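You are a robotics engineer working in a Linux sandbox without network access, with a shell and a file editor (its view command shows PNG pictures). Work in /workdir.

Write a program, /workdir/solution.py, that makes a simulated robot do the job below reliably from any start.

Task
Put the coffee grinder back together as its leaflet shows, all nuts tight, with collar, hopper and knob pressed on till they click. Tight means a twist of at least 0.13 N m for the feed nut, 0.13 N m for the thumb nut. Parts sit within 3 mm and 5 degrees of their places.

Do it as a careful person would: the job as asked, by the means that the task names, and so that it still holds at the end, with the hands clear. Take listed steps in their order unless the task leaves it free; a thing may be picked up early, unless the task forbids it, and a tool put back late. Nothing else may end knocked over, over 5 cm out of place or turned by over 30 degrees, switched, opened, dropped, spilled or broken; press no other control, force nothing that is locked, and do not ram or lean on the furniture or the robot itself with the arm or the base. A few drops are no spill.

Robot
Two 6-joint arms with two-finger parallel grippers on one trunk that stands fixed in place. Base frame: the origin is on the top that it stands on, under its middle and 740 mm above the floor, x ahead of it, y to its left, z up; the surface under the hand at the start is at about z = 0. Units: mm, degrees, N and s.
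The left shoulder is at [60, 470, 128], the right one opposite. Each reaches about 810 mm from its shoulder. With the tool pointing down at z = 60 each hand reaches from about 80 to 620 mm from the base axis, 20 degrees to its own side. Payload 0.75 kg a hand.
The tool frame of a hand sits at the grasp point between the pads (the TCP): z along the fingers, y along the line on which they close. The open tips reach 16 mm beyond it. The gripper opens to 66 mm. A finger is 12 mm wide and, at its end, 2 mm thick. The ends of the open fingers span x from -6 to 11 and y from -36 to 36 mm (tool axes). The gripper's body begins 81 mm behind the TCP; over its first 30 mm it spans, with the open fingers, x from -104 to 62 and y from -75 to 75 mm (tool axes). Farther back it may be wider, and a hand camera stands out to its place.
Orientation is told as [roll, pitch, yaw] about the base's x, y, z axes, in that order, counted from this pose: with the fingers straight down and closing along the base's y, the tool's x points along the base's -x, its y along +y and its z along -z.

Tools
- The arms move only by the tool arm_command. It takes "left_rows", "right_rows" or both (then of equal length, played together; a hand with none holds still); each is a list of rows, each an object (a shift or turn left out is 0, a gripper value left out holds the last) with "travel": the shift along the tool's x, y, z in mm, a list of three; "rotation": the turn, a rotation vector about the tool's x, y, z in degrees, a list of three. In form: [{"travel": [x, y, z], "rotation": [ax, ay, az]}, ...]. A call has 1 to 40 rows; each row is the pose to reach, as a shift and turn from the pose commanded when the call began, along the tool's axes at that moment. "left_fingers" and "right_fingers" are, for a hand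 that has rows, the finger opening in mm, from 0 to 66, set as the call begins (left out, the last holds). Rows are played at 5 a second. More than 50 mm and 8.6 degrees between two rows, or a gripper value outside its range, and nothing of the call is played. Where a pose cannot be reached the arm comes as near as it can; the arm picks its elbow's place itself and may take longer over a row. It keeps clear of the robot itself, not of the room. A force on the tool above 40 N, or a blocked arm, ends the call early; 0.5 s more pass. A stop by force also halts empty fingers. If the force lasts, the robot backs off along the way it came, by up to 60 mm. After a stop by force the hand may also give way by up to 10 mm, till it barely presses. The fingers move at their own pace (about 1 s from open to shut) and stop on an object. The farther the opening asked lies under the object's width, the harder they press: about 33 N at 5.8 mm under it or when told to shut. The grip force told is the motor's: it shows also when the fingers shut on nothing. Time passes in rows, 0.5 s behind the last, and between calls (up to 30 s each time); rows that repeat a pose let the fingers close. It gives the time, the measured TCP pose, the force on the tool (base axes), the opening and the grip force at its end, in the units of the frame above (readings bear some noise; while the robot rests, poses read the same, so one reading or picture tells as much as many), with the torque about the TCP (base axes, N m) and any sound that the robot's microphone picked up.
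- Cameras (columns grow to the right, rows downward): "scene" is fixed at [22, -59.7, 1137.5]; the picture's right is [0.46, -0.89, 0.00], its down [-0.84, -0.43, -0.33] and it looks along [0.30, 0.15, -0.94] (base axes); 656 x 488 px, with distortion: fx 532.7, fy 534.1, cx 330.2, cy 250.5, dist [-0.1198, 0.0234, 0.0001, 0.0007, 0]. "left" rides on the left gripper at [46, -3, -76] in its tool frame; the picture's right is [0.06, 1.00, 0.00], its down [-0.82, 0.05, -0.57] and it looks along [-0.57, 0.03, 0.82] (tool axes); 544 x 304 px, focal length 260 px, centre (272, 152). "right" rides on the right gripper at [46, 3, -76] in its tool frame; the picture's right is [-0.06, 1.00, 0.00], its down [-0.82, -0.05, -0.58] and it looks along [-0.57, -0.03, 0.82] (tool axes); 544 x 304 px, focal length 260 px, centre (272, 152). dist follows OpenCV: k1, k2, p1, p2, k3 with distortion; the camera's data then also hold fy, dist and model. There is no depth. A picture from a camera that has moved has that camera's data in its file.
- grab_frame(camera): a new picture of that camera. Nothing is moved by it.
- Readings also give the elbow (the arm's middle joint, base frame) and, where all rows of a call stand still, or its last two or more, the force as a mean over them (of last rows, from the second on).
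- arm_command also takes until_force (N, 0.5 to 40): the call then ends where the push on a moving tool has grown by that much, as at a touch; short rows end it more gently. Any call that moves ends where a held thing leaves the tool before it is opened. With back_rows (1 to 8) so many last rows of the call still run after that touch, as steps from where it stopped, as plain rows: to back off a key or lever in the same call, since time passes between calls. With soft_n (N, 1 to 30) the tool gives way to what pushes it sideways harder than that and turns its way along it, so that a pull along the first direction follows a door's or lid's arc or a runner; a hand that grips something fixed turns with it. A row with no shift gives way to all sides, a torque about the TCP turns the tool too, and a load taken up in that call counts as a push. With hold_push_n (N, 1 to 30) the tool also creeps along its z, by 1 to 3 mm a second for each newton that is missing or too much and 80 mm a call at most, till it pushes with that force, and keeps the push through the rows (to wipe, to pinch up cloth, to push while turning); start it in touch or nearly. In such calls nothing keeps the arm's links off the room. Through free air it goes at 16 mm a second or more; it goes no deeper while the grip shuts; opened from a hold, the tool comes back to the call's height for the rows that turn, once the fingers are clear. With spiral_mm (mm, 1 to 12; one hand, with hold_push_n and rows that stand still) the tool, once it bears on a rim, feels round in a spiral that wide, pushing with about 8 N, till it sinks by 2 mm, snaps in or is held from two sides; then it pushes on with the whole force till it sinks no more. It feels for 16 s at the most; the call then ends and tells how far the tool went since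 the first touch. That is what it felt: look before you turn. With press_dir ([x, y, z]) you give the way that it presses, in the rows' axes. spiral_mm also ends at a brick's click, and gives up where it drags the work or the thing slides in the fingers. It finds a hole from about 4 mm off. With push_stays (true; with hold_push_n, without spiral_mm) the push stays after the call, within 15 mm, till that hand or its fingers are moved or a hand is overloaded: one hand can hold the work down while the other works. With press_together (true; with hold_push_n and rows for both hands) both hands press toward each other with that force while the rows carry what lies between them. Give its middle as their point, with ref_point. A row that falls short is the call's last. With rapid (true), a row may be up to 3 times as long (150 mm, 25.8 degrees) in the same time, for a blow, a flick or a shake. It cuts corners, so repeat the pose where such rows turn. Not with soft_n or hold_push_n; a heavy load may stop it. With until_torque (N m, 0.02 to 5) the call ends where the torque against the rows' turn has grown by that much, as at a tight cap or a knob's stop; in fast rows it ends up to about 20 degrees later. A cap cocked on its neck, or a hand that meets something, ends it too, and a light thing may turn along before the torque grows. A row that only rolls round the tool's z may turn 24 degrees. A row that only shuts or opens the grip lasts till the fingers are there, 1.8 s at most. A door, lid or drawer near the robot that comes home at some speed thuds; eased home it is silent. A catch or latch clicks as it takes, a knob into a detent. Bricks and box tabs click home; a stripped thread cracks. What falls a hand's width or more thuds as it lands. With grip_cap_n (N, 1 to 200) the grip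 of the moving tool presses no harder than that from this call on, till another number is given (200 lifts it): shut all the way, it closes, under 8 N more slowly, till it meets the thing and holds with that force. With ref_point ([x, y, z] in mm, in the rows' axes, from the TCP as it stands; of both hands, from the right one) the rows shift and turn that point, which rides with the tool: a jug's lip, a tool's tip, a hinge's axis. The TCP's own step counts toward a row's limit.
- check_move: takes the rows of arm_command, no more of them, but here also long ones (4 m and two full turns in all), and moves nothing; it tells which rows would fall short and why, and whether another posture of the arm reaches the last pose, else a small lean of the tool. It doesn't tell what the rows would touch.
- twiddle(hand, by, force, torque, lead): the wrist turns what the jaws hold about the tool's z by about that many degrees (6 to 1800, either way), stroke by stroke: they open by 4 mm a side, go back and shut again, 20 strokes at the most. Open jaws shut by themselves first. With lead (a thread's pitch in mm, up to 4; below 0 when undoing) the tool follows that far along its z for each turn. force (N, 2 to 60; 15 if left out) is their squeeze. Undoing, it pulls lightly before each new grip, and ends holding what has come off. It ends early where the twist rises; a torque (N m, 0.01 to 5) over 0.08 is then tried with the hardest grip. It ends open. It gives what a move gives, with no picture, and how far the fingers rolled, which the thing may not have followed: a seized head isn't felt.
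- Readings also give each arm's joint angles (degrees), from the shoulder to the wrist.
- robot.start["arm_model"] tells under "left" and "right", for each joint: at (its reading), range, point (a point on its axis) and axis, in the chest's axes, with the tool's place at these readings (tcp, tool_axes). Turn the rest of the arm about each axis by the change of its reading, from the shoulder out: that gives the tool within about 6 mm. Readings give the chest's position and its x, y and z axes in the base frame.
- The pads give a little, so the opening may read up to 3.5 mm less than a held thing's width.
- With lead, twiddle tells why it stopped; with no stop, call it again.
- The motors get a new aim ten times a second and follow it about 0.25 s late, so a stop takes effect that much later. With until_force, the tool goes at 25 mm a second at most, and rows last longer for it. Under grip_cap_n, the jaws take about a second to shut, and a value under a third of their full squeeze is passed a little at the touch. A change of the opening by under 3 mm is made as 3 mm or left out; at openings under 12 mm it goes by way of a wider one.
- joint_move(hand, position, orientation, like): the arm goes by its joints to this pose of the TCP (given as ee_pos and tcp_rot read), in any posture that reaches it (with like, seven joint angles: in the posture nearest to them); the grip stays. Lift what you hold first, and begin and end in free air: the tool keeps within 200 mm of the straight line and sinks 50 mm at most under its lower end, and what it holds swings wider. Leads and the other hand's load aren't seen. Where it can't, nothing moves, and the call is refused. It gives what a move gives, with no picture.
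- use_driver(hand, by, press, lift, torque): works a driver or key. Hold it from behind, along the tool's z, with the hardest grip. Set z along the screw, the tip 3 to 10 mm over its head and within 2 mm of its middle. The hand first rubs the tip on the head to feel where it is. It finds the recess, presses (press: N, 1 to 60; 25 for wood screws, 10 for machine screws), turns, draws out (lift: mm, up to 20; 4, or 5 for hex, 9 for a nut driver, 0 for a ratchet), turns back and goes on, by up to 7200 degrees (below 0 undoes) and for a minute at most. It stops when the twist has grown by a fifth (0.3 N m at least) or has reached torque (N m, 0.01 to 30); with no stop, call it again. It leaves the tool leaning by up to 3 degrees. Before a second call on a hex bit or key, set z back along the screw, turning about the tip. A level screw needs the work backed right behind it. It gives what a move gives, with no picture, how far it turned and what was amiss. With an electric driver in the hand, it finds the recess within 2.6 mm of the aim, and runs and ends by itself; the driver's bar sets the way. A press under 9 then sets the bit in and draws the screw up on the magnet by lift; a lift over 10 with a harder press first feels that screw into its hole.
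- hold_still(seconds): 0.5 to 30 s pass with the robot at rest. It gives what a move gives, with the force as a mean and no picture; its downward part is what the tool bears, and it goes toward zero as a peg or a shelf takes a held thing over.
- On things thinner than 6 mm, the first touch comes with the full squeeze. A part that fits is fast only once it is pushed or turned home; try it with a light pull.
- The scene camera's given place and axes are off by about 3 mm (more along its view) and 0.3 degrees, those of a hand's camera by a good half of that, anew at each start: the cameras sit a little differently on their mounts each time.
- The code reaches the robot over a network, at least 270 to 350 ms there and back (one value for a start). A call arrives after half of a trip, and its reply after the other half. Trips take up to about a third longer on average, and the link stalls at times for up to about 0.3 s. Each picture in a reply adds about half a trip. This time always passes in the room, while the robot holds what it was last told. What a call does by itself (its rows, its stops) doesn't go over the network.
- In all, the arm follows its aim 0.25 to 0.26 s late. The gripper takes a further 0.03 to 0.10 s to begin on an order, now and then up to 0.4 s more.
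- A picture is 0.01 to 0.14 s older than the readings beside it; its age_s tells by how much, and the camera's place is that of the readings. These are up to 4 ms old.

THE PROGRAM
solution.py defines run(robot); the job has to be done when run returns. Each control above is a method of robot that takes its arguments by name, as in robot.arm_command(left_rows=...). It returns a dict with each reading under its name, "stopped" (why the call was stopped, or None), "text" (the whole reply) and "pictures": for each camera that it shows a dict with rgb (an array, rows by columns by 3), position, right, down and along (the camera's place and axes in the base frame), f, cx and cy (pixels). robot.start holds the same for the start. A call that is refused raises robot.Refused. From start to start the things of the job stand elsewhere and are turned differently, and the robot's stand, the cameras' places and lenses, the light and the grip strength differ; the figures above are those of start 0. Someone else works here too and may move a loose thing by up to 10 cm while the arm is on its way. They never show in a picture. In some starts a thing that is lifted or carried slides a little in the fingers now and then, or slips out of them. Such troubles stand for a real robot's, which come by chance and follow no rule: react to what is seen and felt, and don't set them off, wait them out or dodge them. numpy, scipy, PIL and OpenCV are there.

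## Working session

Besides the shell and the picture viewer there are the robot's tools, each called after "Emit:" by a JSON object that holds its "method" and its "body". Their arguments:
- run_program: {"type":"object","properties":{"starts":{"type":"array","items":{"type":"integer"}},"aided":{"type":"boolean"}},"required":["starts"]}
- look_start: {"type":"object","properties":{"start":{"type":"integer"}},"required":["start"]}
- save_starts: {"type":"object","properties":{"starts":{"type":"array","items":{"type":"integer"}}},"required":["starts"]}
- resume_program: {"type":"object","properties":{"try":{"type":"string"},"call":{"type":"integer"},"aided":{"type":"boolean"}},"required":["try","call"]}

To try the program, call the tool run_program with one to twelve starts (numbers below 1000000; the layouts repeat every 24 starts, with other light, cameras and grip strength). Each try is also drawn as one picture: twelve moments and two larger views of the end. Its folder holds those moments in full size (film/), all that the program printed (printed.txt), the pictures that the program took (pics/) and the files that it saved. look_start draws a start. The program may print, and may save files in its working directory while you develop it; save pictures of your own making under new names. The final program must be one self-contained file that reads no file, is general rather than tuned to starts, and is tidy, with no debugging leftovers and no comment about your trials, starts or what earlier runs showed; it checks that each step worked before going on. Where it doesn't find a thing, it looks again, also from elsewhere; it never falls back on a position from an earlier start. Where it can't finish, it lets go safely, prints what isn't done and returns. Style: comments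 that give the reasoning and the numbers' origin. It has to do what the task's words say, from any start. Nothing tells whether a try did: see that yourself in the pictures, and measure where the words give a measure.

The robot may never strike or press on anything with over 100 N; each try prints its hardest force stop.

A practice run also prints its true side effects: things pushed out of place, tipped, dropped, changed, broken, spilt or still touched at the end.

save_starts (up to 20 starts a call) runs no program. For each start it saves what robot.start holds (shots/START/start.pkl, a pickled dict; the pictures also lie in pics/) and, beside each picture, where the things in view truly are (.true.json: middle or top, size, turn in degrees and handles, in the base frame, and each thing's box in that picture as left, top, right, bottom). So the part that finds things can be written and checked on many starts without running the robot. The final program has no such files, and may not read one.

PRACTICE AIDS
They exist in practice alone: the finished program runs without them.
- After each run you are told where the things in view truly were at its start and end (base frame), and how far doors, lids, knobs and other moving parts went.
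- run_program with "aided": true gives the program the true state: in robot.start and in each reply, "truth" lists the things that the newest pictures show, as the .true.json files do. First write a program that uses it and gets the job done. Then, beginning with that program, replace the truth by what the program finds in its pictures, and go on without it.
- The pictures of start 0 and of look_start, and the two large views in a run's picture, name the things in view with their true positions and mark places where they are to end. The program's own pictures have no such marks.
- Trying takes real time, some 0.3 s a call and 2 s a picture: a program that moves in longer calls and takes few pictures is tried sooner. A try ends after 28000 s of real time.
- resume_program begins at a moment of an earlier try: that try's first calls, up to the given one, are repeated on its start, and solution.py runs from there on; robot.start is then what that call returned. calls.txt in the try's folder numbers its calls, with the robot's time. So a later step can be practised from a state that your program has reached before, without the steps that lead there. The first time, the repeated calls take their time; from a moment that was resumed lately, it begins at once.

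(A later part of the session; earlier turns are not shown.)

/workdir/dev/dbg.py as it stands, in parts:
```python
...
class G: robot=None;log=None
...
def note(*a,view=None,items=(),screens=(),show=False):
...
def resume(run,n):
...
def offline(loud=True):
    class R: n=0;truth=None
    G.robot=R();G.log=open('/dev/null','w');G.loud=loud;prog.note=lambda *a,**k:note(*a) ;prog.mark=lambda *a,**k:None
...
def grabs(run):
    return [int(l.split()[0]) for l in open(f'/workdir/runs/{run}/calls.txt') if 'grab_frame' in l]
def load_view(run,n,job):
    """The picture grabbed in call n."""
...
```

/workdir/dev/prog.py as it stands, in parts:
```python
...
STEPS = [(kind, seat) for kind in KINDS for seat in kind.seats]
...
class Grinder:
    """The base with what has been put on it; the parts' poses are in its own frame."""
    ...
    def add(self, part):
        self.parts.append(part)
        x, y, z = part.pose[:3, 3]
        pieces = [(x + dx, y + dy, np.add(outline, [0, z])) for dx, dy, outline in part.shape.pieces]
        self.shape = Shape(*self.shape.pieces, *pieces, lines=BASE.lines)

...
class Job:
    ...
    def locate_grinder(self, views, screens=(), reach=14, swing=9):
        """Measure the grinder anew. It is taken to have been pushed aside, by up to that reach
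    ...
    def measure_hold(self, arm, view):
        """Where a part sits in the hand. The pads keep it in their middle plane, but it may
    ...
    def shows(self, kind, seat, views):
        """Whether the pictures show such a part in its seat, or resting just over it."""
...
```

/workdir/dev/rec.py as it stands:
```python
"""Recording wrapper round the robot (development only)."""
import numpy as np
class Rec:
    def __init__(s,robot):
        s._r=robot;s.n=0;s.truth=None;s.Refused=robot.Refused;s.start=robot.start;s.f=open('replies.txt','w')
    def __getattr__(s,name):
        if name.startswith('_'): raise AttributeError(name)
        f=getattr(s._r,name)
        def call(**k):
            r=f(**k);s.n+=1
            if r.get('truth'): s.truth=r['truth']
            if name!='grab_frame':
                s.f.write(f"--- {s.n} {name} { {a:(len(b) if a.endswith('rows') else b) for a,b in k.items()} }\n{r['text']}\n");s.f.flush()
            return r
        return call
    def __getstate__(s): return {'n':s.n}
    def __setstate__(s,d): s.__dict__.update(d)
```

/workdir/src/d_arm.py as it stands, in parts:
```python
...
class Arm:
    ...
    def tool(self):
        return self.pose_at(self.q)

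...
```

```bash
cd /workdir/dev && cat > t_rep.py <<'EOF'
"""Replay sightings and inspections of old runs with the present code."""
from dbg import *
import glob,re
offline()
for run in sys.argv[1:]:
    log=open(f'/workdir/runs/{run}/log.txt').read().splitlines();g=grabs(run);print('==',run)
    marks=[(int(l.split()[0]),l.split()[2]) for l in log if ' MARK ' in l]
    for n,name in marks:
        if name=='fetched':
            job,e=resume(run,n);arm=[a for a in job.arms if a.held][0];kind=arm.held.kind
            m=next((k for k in g if k>n),None)
            if not m: continue
            v=load_view(run,m,job);G.robot.n=m;t=time.time()
            try:
                job.measure_hold(arm,v);job.locate_grinder([v],[(kind.shape,v.tool@arm.hold)])
            except Lost as e: print('LOST',e)
        if name=='seated':
            job,e=resume(run,n);v=load_view(run,n,job);G.robot.n=n;parts=job.grinder.parts;p=parts[-1]
            k=[i for i,(a,s) in enumerate(STEPS) if a is p.kind and np.allclose(s,p.pose)][0]
            G.loud=False
            try:
                if k+1<len(STEPS):
                    old=prog.note;prog.note=lambda *a,**kw:a[0]=='inspect' and print(n,'EMPTY',*map(fmt,a[1:]))
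                    job.shows(*STEPS[k+1],[v]);prog.note=old
                job.grinder=Grinder(job.grinder.pose)
                for q in parts[:-1]: job.grinder.add(q)
                prog.note=lambda *a,**kw:a[0]=='inspect' and print(n,'FULL',*map(fmt,a[1:]))
                job.shows(p.kind,p.pose,[v])
            except Lost as e: print('LOST',e)
            G.loud=True;prog.note=lambda *a,**k:note(*a)
EOF
export OMP_NUM_THREADS=1; time (python t_rep.py 032_start18 032_start7 029_start2 > /tmp/p1 &  python t_rep.py 032_start5 032_start8 029_start0 > /tmp/p2; wait); cat /tmp/p1 /tmp/p2 > /tmp/p; grep -E "EMPTY|FULL|LOST" /tmp/p | awk '{print $2,$3,$4,$5,$6,$7,$8}' | sort | awk '{printf "%s | ", $0; if (NR%3==0) print ""}' | cut -c1-220; echo; grep -E " hold " /tmp/p | cut -c1-110 | awk '{s=0; for(i=3;i<=NF;i++) if ($i ~ /^0\.[0-9]+$/) {s=$i;break}; if ($NF>s-0.001) print}' | head -40;  grep -E " grinder " /tmp/p | awk '$NF>$3-0.001' | cut -c1-110
```

```text
EMPTY bean guard 0.08 0.14 5.07 [-2.1 | EMPTY bean guard 0.33 0.32 4.29 [-0.9 | EMPTY brush -0.01 0.42 3.02 [-2.3 0.6 | 
EMPTY brush 0.00 0.00 0.45 [-2.0 -0.2 | EMPTY burr carrier 0.19 0.41 3.20 [-1.3 | EMPTY burr carrier 0.30 0.44 3.30 [1.9 | 
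EMPTY die spring 0.00 0.00 3.30 [-0.6 | EMPTY die spring 0.00 0.00 3.30 [0.1 | EMPTY die spring 0.00 0.00 3.30 [2.0 | 
EMPTY die spring 0.00 0.00 3.30 [2.0 | EMPTY die spring 0.02 0.27 2.89 [-2.2 | EMPTY die spring 0.03 0.06 3.30 [0.2 | 
EMPTY die spring 0.03 0.17 2.92 [-3.0 | EMPTY die spring 0.03 0.21 3.84 [3.1 | EMPTY die spring 0.03 0.29 3.14 [2.2 | 
EMPTY die spring 0.06 0.30 3.16 [-1.1 | EMPTY die spring 0.06 0.36 2.95 [1.8 | EMPTY die spring 0.06 0.42 3.10 [-0.1 | 
EMPTY die spring 0.07 0.34 3.91 [3.1 | EMPTY die spring 0.11 0.34 3.06 [1.0 | EMPTY dosing cup 0.21 0.27 2.70 [0.3 | 
EMPTY dosing cup 0.44 0.41 7.05 [-0.6 | EMPTY feed nut 0.16 0.41 1.08 [-0.4 | EMPTY feed nut 0.16 0.43 1.11 [2.4 | 
EMPTY hopper 0.09 0.12 1.90 [-0.3 1.0 | EMPTY hopper 0.11 0.19 1.95 [-1.4 -1.3 | EMPTY hopper 0.15 0.22 1.87 [-0.8 -0.2 | 
EMPTY hopper 0.16 0.22 1.91 [-1.3 1.1 | EMPTY hopper lid -0.01 0.16 3.10 [-0.1 | EMPTY hopper lid 0.06 0.12 3.16 [-0.9 | 
EMPTY hopper lid 0.13 0.26 1.83 [1.4 | EMPTY knob -0.00 0.10 3.35 [-0.7 1.5 | EMPTY knob 0.00 0.00 3.53 [-2.0 -0.0 | 
EMPTY knob 0.00 0.15 3.52 [-1.9 0.4 | EMPTY lower burr 0.56 0.55 20.35 [2.3 | EMPTY lower burr 0.64 0.59 13.64 [-1.5 | 
EMPTY spout 0.00 0.00 3.50 [1.7 -0.7 | EMPTY spout 0.08 0.23 3.43 [1.9 0.5 | EMPTY thumb nut 0.00 0.00 3.50 [-2.0 | 
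EMPTY thumb nut 0.00 0.00 3.50 [2.0 | EMPTY thumb nut 0.00 0.22 3.56 [-2.0 | EMPTY thumb nut 0.01 0.13 3.63 [-1.7 | 
EMPTY thumb nut 0.01 0.22 3.58 [-3.1 | EMPTY thumb nut 0.03 0.12 3.65 [-0.9 | EMPTY thumb nut 0.05 0.23 3.46 [-0.3 | 
EMPTY thumb nut 0.05 0.29 3.52 [-2.1 | EMPTY thumb nut 0.05 0.35 3.37 [-1.6 | EMPTY thumb nut 0.07 0.19 3.44 [1.8 | 
EMPTY upper burr holder 0.08 0.31 1.43 | EMPTY upper burr holder 0.09 0.19 2.21 | EMPTY upper burr holder 0.10 0.20 1.88 | 
EMPTY upper burr holder 0.11 0.24 1.30 | EMPTY upper burr holder 0.14 0.20 1.26 | FULL bean guard 0.12 0.26 0.85 [1.6 | 
FULL bean guard 0.20 0.33 0.49 [-1.4 | FULL bean guard 0.71 0.65 1.10 [0.6 | FULL brush 0.36 0.51 3.08 [0.6 -0.0 | 
FULL brush 0.47 0.55 1.37 [-1.8 0.6 | FULL brush 0.55 0.49 1.15 [-1.7 0.5 | FULL burr carrier 0.47 0.66 1.31 [0.0 | 
FULL burr carrier 0.49 0.76 1.14 [-0.1 | FULL die spring 0.40 0.65 0.74 [-0.1 | FULL die spring 0.42 0.62 0.78 [0.4 | 
FULL die spring 0.43 0.62 0.42 [-0.2 | FULL die spring 0.43 0.64 0.50 [-0.4 | FULL die spring 0.43 0.66 1.18 [-0.4 | 
FULL die spring 0.44 0.62 0.99 [-0.1 | FULL die spring 0.44 0.64 0.94 [-0.2 | FULL die spring 0.45 0.64 0.25 [0.1 | 
FULL die spring 0.46 0.60 0.34 [0.5 | FULL die spring 0.46 0.65 0.91 [0.0 | FULL die spring 0.46 0.67 1.01 [-0.3 | 
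FULL die spring 0.47 0.61 0.41 [-0.4 | FULL die spring 0.47 0.69 1.71 [0.9 | FULL die spring 0.48 0.75 0.55 [-0.1 | 
FULL die spring 0.52 0.67 1.23 [-0.2 | FULL die spring 0.57 0.79 0.76 [-0.1 | FULL die spring 0.59 0.74 0.90 [0.1 | 
FULL feed nut 0.38 0.59 0.39 [-0.1 | FULL feed nut 0.38 0.64 0.36 [-0.1 | FULL grind collar 0.49 0.50 0.96 [-0.2 | 
FULL grind collar 0.63 0.84 0.99 [-0.4 | FULL grind collar 0.65 0.88 0.88 [-0.3 | FULL grind collar 0.68 0.90 0.73 [-0.2 | 
FULL hopper 0.18 0.20 1.90 [0.3 1.6 | FULL hopper 0.70 0.78 1.41 [0.3 -0.1 | FULL hopper lid 0.03 0.22 3.21 [1.8 | 
FULL hopper lid 0.81 0.86 0.35 [-0.6 | FULL knob 0.27 0.29 1.19 [-0.8 -0.2 | FULL knob 0.70 0.79 0.26 [-0.0 -0.5 | 
FULL lower burr 0.69 0.86 0.43 [-0.2 | FULL lower burr 0.72 0.83 0.48 [0.6 | FULL spout 0.69 0.83 1.16 [-0.1 -0.5 | 
FULL spout 0.74 0.88 1.79 [0.2 -0.1 | FULL thrust washer 0.51 0.71 1.76 [-0.0 | FULL thrust washer 0.56 0.77 0.87 [0.4 | 
FULL thumb nut 0.50 0.52 2.50 [1.0 | FULL thumb nut 0.51 0.62 2.82 [-0.0 | FULL thumb nut 0.59 0.62 2.97 [0.5 | 
FULL thumb nut 0.63 0.67 1.43 [0.1 | FULL upper burr holder 0.39 0.37 1.09 | FULL upper burr holder 0.46 0.58 0.60 | 
FULL upper burr holder 0.58 0.66 1.24 | FULL upper burr holder 0.58 0.73 0.71 | FULL upper burr holder 0.61 0.65 0.67 | 
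FULL upper burr holder 0.61 0.71 0.68 | the grinder is not where it was | the grinder is not where it was | 
the grinder is not where it was | 

76 hold die spring 0.37 0.58 [-0.2 0.2 0.4] [-0.1 -0.6 -0.0] 11.20 0.42
103 hold die spring 0.38 0.54 [-0.4 0.2 0.6] [0.4 0.9 0.1] 11.20 0.38
130 hold die spring 0.31 0.46 [0.2 0.2 -0.5] [-0.0 -1.0 0.0] 11.20 0.39
154 hold upper burr holder 0.49 0.54 [-0.0 -0.0 7.5] [-0.1 0.0 -6.3] 34.60 0.49
304 hold grind collar 0.54 0.65 [0.9 0.0 -1.0] [0.2 2.5 -0.0] 52.40 0.54
335 hold hopper 0.52 0.46 [-0.0 0.1 0.2] [-0.2 -0.2 0.1] 58.90 0.52
76 hold die spring 0.39 0.67 [-0.1 0.1 0.0] [-0.1 -0.1 -0.0] 10.90 0.48
102 hold die spring 0.42 0.72 [-0.2 0.1 0.3] [0.1 0.8 0.0] 11.20 0.45
127 hold die spring 0.47 0.71 [0.0 0.1 -0.2] [0.3 -0.4 0.2] 11.20 0.47
230 hold upper burr holder 0.63 0.68 [0.0 0.0 -0.0] [-0.1 0.1 0.0] 34.60 0.63
253 hold grind collar 0.68 0.87 [0.5 -0.0 -0.7] [0.2 1.4 -0.0] 52.40 0.68
296 hold hopper 0.69 0.76 [0.0 0.0 -0.0] [0.1 0.1 -0.0] 60.00 0.69
324 hold bean guard 0.67 0.79 [-0.1 -0.0 0.1] [-0.2 0.1 0.1] 10.50 0.69
393 hold brush 0.37 0.59 [0.1 -0.0 -0.0] [-0.1 0.6 0.3] 16.30 0.38
421 hold knob 0.56 0.78 [0.1 0.0 -0.4] [-0.1 0.1 -0.1] 24.80 0.58
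521 hold spout 0.68 0.88 [-2.6 0.1 -0.1] [-0.0 -3.6 -0.0] 26.60 0.68
555 hold dosing cup 0.81 0.85 [-0.0 0.1 0.1] [-0.1 -0.1 0.1] 53.10 0.82
245 hold thrust washer 0.57 0.71 [-0.1 -0.1 0.1] [0.0 0.1 -0.0] 24.00 0.60
276 hold burr carrier 0.58 0.68 [0.2 -0.1 -0.1] [-0.8 0.4 -0.0] 16.70 0.58
296 hold lower burr 0.53 0.75 [0.2 -0.0 -0.3] [0.3 0.4 0.0] 46.90 0.54
316 hold feed nut 0.36 0.53 [0.2 0.1 -0.2] [-0.1 0.4 -0.0] 17.80 0.37
386 hold die spring 0.39 0.68 [-0.1 -0.0 0.5] [0.2 0.3 0.0] 11.20 0.43
409 hold die spring 0.37 0.61 [-0.2 0.1 -0.0] [0.1 -1.3 0.0] 11.20 0.44
432 hold die spring 0.50 0.51 [-3.3 -0.0 9.8] [-0.2 12.1 0.1] 11.20 0.50
456 hold upper burr holder 0.59 0.59 [-0.0 -0.1 0.0] [0.0 0.0 0.0] 35.20 0.59
569 hold thumb nut 0.39 0.55 [0.1 -0.1 0.4] [0.1 1.0 0.0] 17.80 0.46
661 hold thumb nut 0.38 0.53 [0.2 0.2 -0.1] [-0.2 -0.1 -0.0] 18.00 0.42
76 hold die spring 0.39 0.52 [-0.0 0.1 0.5] [-0.0 -0.1 -0.0] 10.90 0.40
100 hold die spring 0.43 0.65 [-0.2 -0.0 0.4] [-0.2 -0.2 -0.0] 11.20 0.44
125 hold die spring 0.33 0.59 [-0.4 0.1 0.1] [0.1 -6.1 0.0] 10.70 0.41
172 hold grind collar 0.62 0.75 [0.6 -0.0 -0.7] [0.0 1.5 0.0] 51.00 0.62
202 hold hopper 0.74 0.61 [-0.2 -0.1 0.3] [-0.0 -0.2 0.0] 59.20 0.74
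262 hold bean guard 0.58 0.78 [-0.0 0.0 0.2] [0.1 0.1 -0.0] 10.30 0.62
306 hold hopper lid 0.61 0.72 [-0.1 0.0 0.1] [-0.1 -0.1 -0.0] 18.10 0.61
332 hold brush 0.37 0.62 [1.6 -0.1 0.4] [-0.2 3.5 -0.1] 16.60 0.42
355 hold knob 0.61 0.79 [0.0 0.0 -0.1] [-0.0 -0.3 -0.0] 24.60 0.61
147 hold die spring 0.37 0.53 [-0.3 -0.1 0.7] [-0.4 -0.9 -0.0] 11.20 0.41
171 hold die spring 0.37 0.57 [-0.2 0.0 0.6] [0.1 -0.2 0.0] 11.20 0.44
489 hold upper burr holder 0.59 0.59 [-0.0 0.0 -0.0] [-0.0 0.1 0.1] 34.40 0.59
510 hold grind collar 0.57 0.73 [0.8 -0.0 -0.6] [0.3 2.2 -0.0] 52.50 0.57
76 grinder 0.74 0.76 [-0.2 0.3 0.1] 0.07 [0.1 0.1 0.2 0.1] 0.74
103 grinder 0.71 0.69 [0.2 -0.0 0.3] -0.02 [0.1 0.1 0.2 0.1] 0.71
130 grinder 0.57 0.67 [-0.2 -0.2 -0.3] 0.18 [0.1 0.1 0.1 0.1] 0.57
154 grinder 0.60 0.64 [0.2 -0.4 -0.2] -0.06 [0.1 0.2 0.3 0.1] 0.60
335 grinder 0.62 0.67 [-0.0 -0.2 0.0] -0.05 [0.2 0.2 0.3 0.2] 0.62
76 grinder 0.63 0.77 [-0.1 0.4 -0.0] -0.11 [0.1 0.1 0.2 0.1] 0.63
102 grinder 0.73 0.78 [0.1 -0.1 0.0] 0.47 [0.1 0.1 0.2 0.1] 0.73
127 grinder 0.57 0.73 [-0.3 0.1 -0.0] -0.20 [0.1 0.1 0.2 0.1] 0.57
230 grinder 0.65 0.71 [-0.3 0.3 0.0] 0.48 [0.2 0.1 0.3 0.2] 0.65
253 grinder 0.59 0.66 [0.1 -0.2 -0.1] 0.79 [0.1 0.1 0.2 0.1] 0.59
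296 grinder 0.63 0.78 [-0.0 0.3 0.2] 0.12 [0.1 0.1 0.3 0.1] 0.63
324 grinder 0.64 0.78 [0.2 -0.1 -0.0] -0.02 [0.1 0.1 0.3 0.1] 0.64
353 grinder 0.63 0.74 [0.0 -0.2 0.5] 0.06 [0.1 0.2 0.3 0.3] 0.63
393 grinder 0.78 0.87 [-1.8 -0.4 -0.0] -0.35 [0.5 0.2 0.3 0.2] 0.78
421 grinder 0.68 0.75 [-0.3 -0.7 -0.4] 5.04 [0.1 0.2 0.2 0.1] 0.68
555 grinder 0.00 0.00 [-5.0 0.0 0.0] 0.00 [2.0 2.0 0.5 1.0] 0.00
LOST the grinder is not where it was
245 grinder 0.69 0.65 [-0.1 0.1 0.1] 0.13 [0.1 0.1 0.2 0.2] 0.69
276 grinder 0.65 0.72 [0.1 -0.1 0.1] 0.12 [0.1 0.1 0.2 0.2] 0.65
296 grinder 0.59 0.66 [-0.1 0.1 -0.2] -0.31 [0.1 0.1 0.2 0.1] 0.59
316 grinder 0.71 0.70 [0.3 0.0 0.3] 0.26 [0.1 0.1 0.2 0.2] 0.71
386 grinder 0.58 0.61 [-0.1 -0.0 0.3] 0.99 [0.1 0.1 0.2 0.2] 0.58
409 grinder 0.59 0.64 [0.0 -0.1 -0.2] -0.89 [0.1 0.1 0.2 0.2] 0.59
432 grinder 0.67 0.70 [-0.2 0.3 -0.1] -0.04 [0.1 0.1 0.2 0.1] 0.67
569 grinder 0.59 0.68 [0.1 -0.3 0.2] 0.44 [0.1 0.1 0.2 0.2] 0.59
661 grinder 0.55 0.50 [0.1 0.2 -0.3] -0.90 [0.1 0.1 0.2 0.2] 0.55
76 grinder 0.73 0.75 [-0.1 -0.2 0.1] 0.07 [0.1 0.1 0.3 0.1] 0.73
100 grinder 0.75 0.71 [0.2 -0.0 -0.3] -0.01 [0.1 0.1 0.2 0.1] 0.75
125 grinder 0.65 0.70 [0.1 0.1 -0.0] 0.11 [0.1 0.1 0.2 0.1] 0.65
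153 grinder 0.52 0.77 [0.1 -0.5 -0.1] 0.55 [0.2 0.5 0.4 0.4] 0.52
202 grinder 0.32 0.49 [-0.2 0.2 -0.0] 0.02 [0.6 1.0 0.5 0.9] 0.37
262 grinder 0.50 0.54 [0.8 -0.6 -0.0] -0.30 [0.2 0.2 0.3 0.2] 0.50
306 grinder 0.46 0.45 [-0.9 -3.8 0.0] 0.21 [0.2 0.2 0.4 0.2] 0.48
332 grinder 0.73 0.78 [0.9 -0.2 -0.7] -0.28 [0.2 0.1 0.2 0.1] 0.73
147 grinder 0.65 0.77 [-0.1 0.2 0.1] -0.18 [0.1 0.1 0.2 0.1] 0.65
171 grinder 0.65 0.71 [-0.2 -0.4 0.1] 0.06 [0.1 0.1 0.2 0.1] 0.65
489 grinder 0.58 0.68 [0.1 0.2 -0.1] -0.24 [0.1 0.1 0.2 0.1] 0.58
510 grinder 0.52 0.54 [-0.1 0.3 0.2] -0.23 [0.1 0.1 0.2 0.1] 0.52
538 grinder 0.00 0.00 [-5.0 0.0 0.0] 0.00 [2.0 2.0 0.5 1.0] 0.00
LOST the grinder is not where it was
631 grinder 0.57 0.57 [0.0 -0.1 0.2] -0.13 [0.1 0.1 0.3 0.1] 0.57
662 grinder 0.30 0.26 [-7.7 16.1 -0.1] -9.43 [0.3 0.3 0.5 0.8] 0.30
753 grinder 0.51 0.50 [-0.0 -0.3 -0.2] -0.06 [0.1 0.1 0.3 0.1] 0.51
777 grinder 0.45 0.53 [-0.2 0.3 0.1] -0.24 [0.2 0.2 0.4 0.2] 0.47
LOST the grinder is not where it was
855 grinder 0.56 0.54 [0.1 -0.4 -0.0] 0.16 [0.1 0.1 0.3 0.1] 0.56
882 grinder 0.49 0.55 [0.2 -0.4 -0.3] 0.17 [0.3 0.2 0.1 0.2] 0.50
77 grinder 0.60 0.68 [0.1 0.1 -0.7] -0.07 [0.1 0.1 0.2 0.1] 0.60
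100 grinder 0.64 0.79 [-0.1 0.1 -0.3] -0.08 [0.1 0.1 0.2 0.1] 0.64
124 grinder 0.63 0.71 [-0.2 0.3 0.2] 0.02 [0.0 0.0 0.1 0.1] 0.63
150 grinder 0.69 0.67 [0.1 0.2 -0.1] -0.14 [0.0 0.0 0.2 0.1] 0.69
220 grinder 0.61 0.74 [0.5 -0.2 -0.1] -0.26 [0.1 0.1 0.2 0.1] 0.61
244 grinder 0.66 0.67 [0.0 0.1 0.5] 0.22 [0.1 0.1 0.2 0.1] 0.66
267 grinder 0.72 0.78 [0.2 -0.0 -0.5] -0.21 [0.1 0.1 0.2 0.1] 0.72
328 grinder 0.60 0.65 [0.1 0.1 -0.4] -0.16 [0.1 0.1 0.2 0.1] 0.60
445 grinder 0.63 0.74 [-0.1 0.0 -0.4] -0.08 [0.1 0.1 0.2 0.1] 0.63
real	0m26.117s
user	0m38.615s
sys	0m8.963s
```

```bash
cd /workdir; wc -l src/*.py dev/*.py; cat solution.py; cat src/a_head.py
```

```text
   149 src/a_head.py
   208 src/b_camera.py
    60 src/c_room.py
   334 src/d_arm.py
   214 src/e_shape.py
   113 src/f_parts.py
   292 src/g_find.py
   159 src/h_plan.py
   615 src/i_job.py
     3 dev/build.py
    70 dev/calib.py
    19 dev/common.py
    16 dev/cons.py
    26 dev/cover.py
    84 dev/dbg.py
    57 dev/dims.py
    25 dev/dims2.py
    67 dev/dims3.py
    21 dev/dims4.py
     8 dev/ed.py
    44 dev/ex.py
    65 dev/finger.py
    41 dev/fit1.py
    28 dev/fit2.py
    11 dev/fit3.py
    17 dev/fit4.py
    11 dev/fit5.py
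    24 dev/fit6.py
     9 dev/fit7.py
    33 dev/fr.py
     9 dev/geo.py
     8 dev/heard.py
    32 dev/kin.py
    16 dev/m.py
    16 dev/names.py
    18 dev/plot.py
    10 dev/prep.py
  2147 dev/prog.py
    17 dev/rec.py
    16 dev/show.py
    13 dev/stats.py
    12 dev/t_b.py
    28 dev/t_cal.py
     9 dev/t_cup.py
    22 dev/t_det.py
     7 dev/t_det2.py
     7 dev/t_map.py
    10 dev/t_pins.py
    21 dev/t_plan.py
    26 dev/t_plan2.py
    30 dev/t_rep.py
    15 dev/t_room.py
    16 dev/t_up.py
     9 dev/t_w.py
  5337 total
import sys; sys.path.insert(0,'/workdir/dev')
from dbg import *
def run(robot):
    some(setup(robot),(SPRING,HOLDER,COLLAR,HOPPER,GUARD,LID,BRUSH,KNOB,SPOUT,CUP))
"""Put the coffee grinder back together, step by step as its leaflet shows.

Units are mm, degrees and newtons; joint angles alone are in radians. A pose is
a 4 x 4 matrix in the base frame.
"""
import functools
import itertools

import cv2
import numpy as np
from scipy.optimize import least_squares, linear_sum_assignment
from scipy.spatial.transform import Rotation


class Failed(Exception):
    """A step can't be done; the text says why."""


# ------------------------------------------------------------------ geometry

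UP = np.array([0.0, 0.0, 1.0])
TOOL_DOWN = np.diag([-1.0, 1.0, -1.0])  # the tool's axes at roll = pitch = yaw = 0


def unit(v):
    return v / (np.linalg.norm(v, axis=-1, keepdims=True) + 1e-12)


def rot_y(a):
    c, s = np.cos(a), np.sin(a)
    return np.array([[c, 0, s], [0, 1, 0], [-s, 0, c]])


def rot_z(a):
    c, s = np.cos(a), np.sin(a)
    return np.array([[c, -s, 0], [s, c, 0], [0, 0, 1]])


def turn(vector):
    """The rotation matrix of a rotation vector in degrees."""
    return cv2.Rodrigues(np.radians(np.asarray(vector, float)))[0]


def turn_of(R):
    """The rotation vector of a matrix, in degrees."""
    return Rotation.from_matrix(R).as_rotvec(degrees=True)


def pose(p=(0, 0, 0), R=np.eye(3)):
    T = np.eye(4)
    T[:3, :3], T[:3, 3] = R, p
    return T


def upright(x, y, z=0.0, yaw=0.0):
    return pose((x, y, z), rot_z(np.radians(yaw)))


def inv(T):
    return pose(-T[:3, :3].T @ T[:3, 3], T[:3, :3].T)


def apply(T, points):
    return np.asarray(points, float) @ T[:3, :3].T + T[:3, 3]


def shifted(T, by):
    return pose(T[:3, 3] + by, T[:3, :3])


def heading(v):
    return np.degrees(np.arctan2(v[1], v[0]))


def level(angle):
    """The level unit vector with that heading."""
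    return np.array([np.cos(np.radians(angle)), np.sin(np.radians(angle)), 0.0])


def wrap(angle, period=360.0):
    return (angle + period / 2) % period - period / 2


def angle_between(a, b):
    return np.degrees(np.arccos(np.clip(unit(a) @ unit(b), -1, 1)))


def tool_axes(yaw, lean=0.0):
    """Fingers down, closing level; lean > 0 swings the tips ahead, toward the yaw, and
    the camera, which rides behind them, down."""
    return rot_z(np.radians(yaw)) @ rot_y(np.radians(-lean)) @ TOOL_DOWN


# ---------------------------------------------------------------- kinematics
# Link lengths are those of robot.start["arm_model"] with all joints turned to zero.

SHOULDER = {"left": np.array([60.0, 470.0, 128.0]), "right": np.array([60.0, -470.0, 128.0])}
UPPER_ARM = np.array([59.55, 0.0, 300.0])
FOREARM = 300.0
HAND = 199.7  # wrist to TCP


def joints_of(side, angles):
    """Six angles from the seven told: the third is a dummy, and the left arm is mirrored."""
    q = np.radians(np.array(angles, float)[[0, 1, 3, 4, 5, 6]])
    if side == "left":
        q[[0, 3, 5]] *= -1
    return q


def links(side, q):
    """Elbow, wrist, tool pose and the six joint axes."""
    R1 = rot_z(q[0])
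    R2 = R1 @ rot_y(q[1])
    R3 = R2 @ rot_y(q[2])
    R4 = R3 @ rot_z(q[3])
    R6 = R4 @ rot_y(q[4]) @ rot_z(q[5])
    elbow = SHOULDER[side] + R2 @ UPPER_ARM
    wrist = elbow + FOREARM * R3[:, 2]
    axes = np.array([UP, R1[:, 1], R1[:, 1], R3[:, 2], R4[:, 1], R6[:, 2]])
    return elbow, wrist, pose(wrist + HAND * R6[:, 2], R6), axes


def forward(side, q):
    return links(side, q)[2]


def jacobian(side, q, point):
    """Shift (mm) of a point that rides with the tool, and turn (degrees), per joint."""
    elbow, wrist, _, axes = links(side, q)
    pivots = np.array([SHOULDER[side], SHOULDER[side], elbow, wrist, wrist, wrist])
    return np.vstack([np.cross(axes, point - pivots).T, np.degrees(axes.T)])


def inverse(side, T):
    """The joint angles with the elbow up and the wrist bent down, or None out of reach."""
    w = T[:3, 3] - HAND * T[:3, 2] - SHOULDER[side]
    upper, kink = np.linalg.norm(UPPER_ARM), np.arctan2(UPPER_ARM[0], UPPER_ARM[2])
    c = (w @ w - upper ** 2 - FOREARM ** 2) / (2 * upper * FOREARM)
    if abs(c) > 1:
        return None
    bend = np.arccos(c)
    waist = np.arctan2(w[1], w[0])
    shoulder = (np.arctan2(np.hypot(w[0], w[1]), w[2]) - kink
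                - np.arctan2(FOREARM * np.sin(bend), upper + FOREARM * c))
    M = (rot_z(waist) @ rot_y(shoulder + bend + kink)).T @ T[:3, :3]
    return np.array([waist, shoulder, bend + kink, np.arctan2(M[1, 2], M[0, 2]),
                     np.arccos(np.clip(M[2, 2], -1, 1)), np.arctan2(M[2, 1], -M[2, 0])])
```

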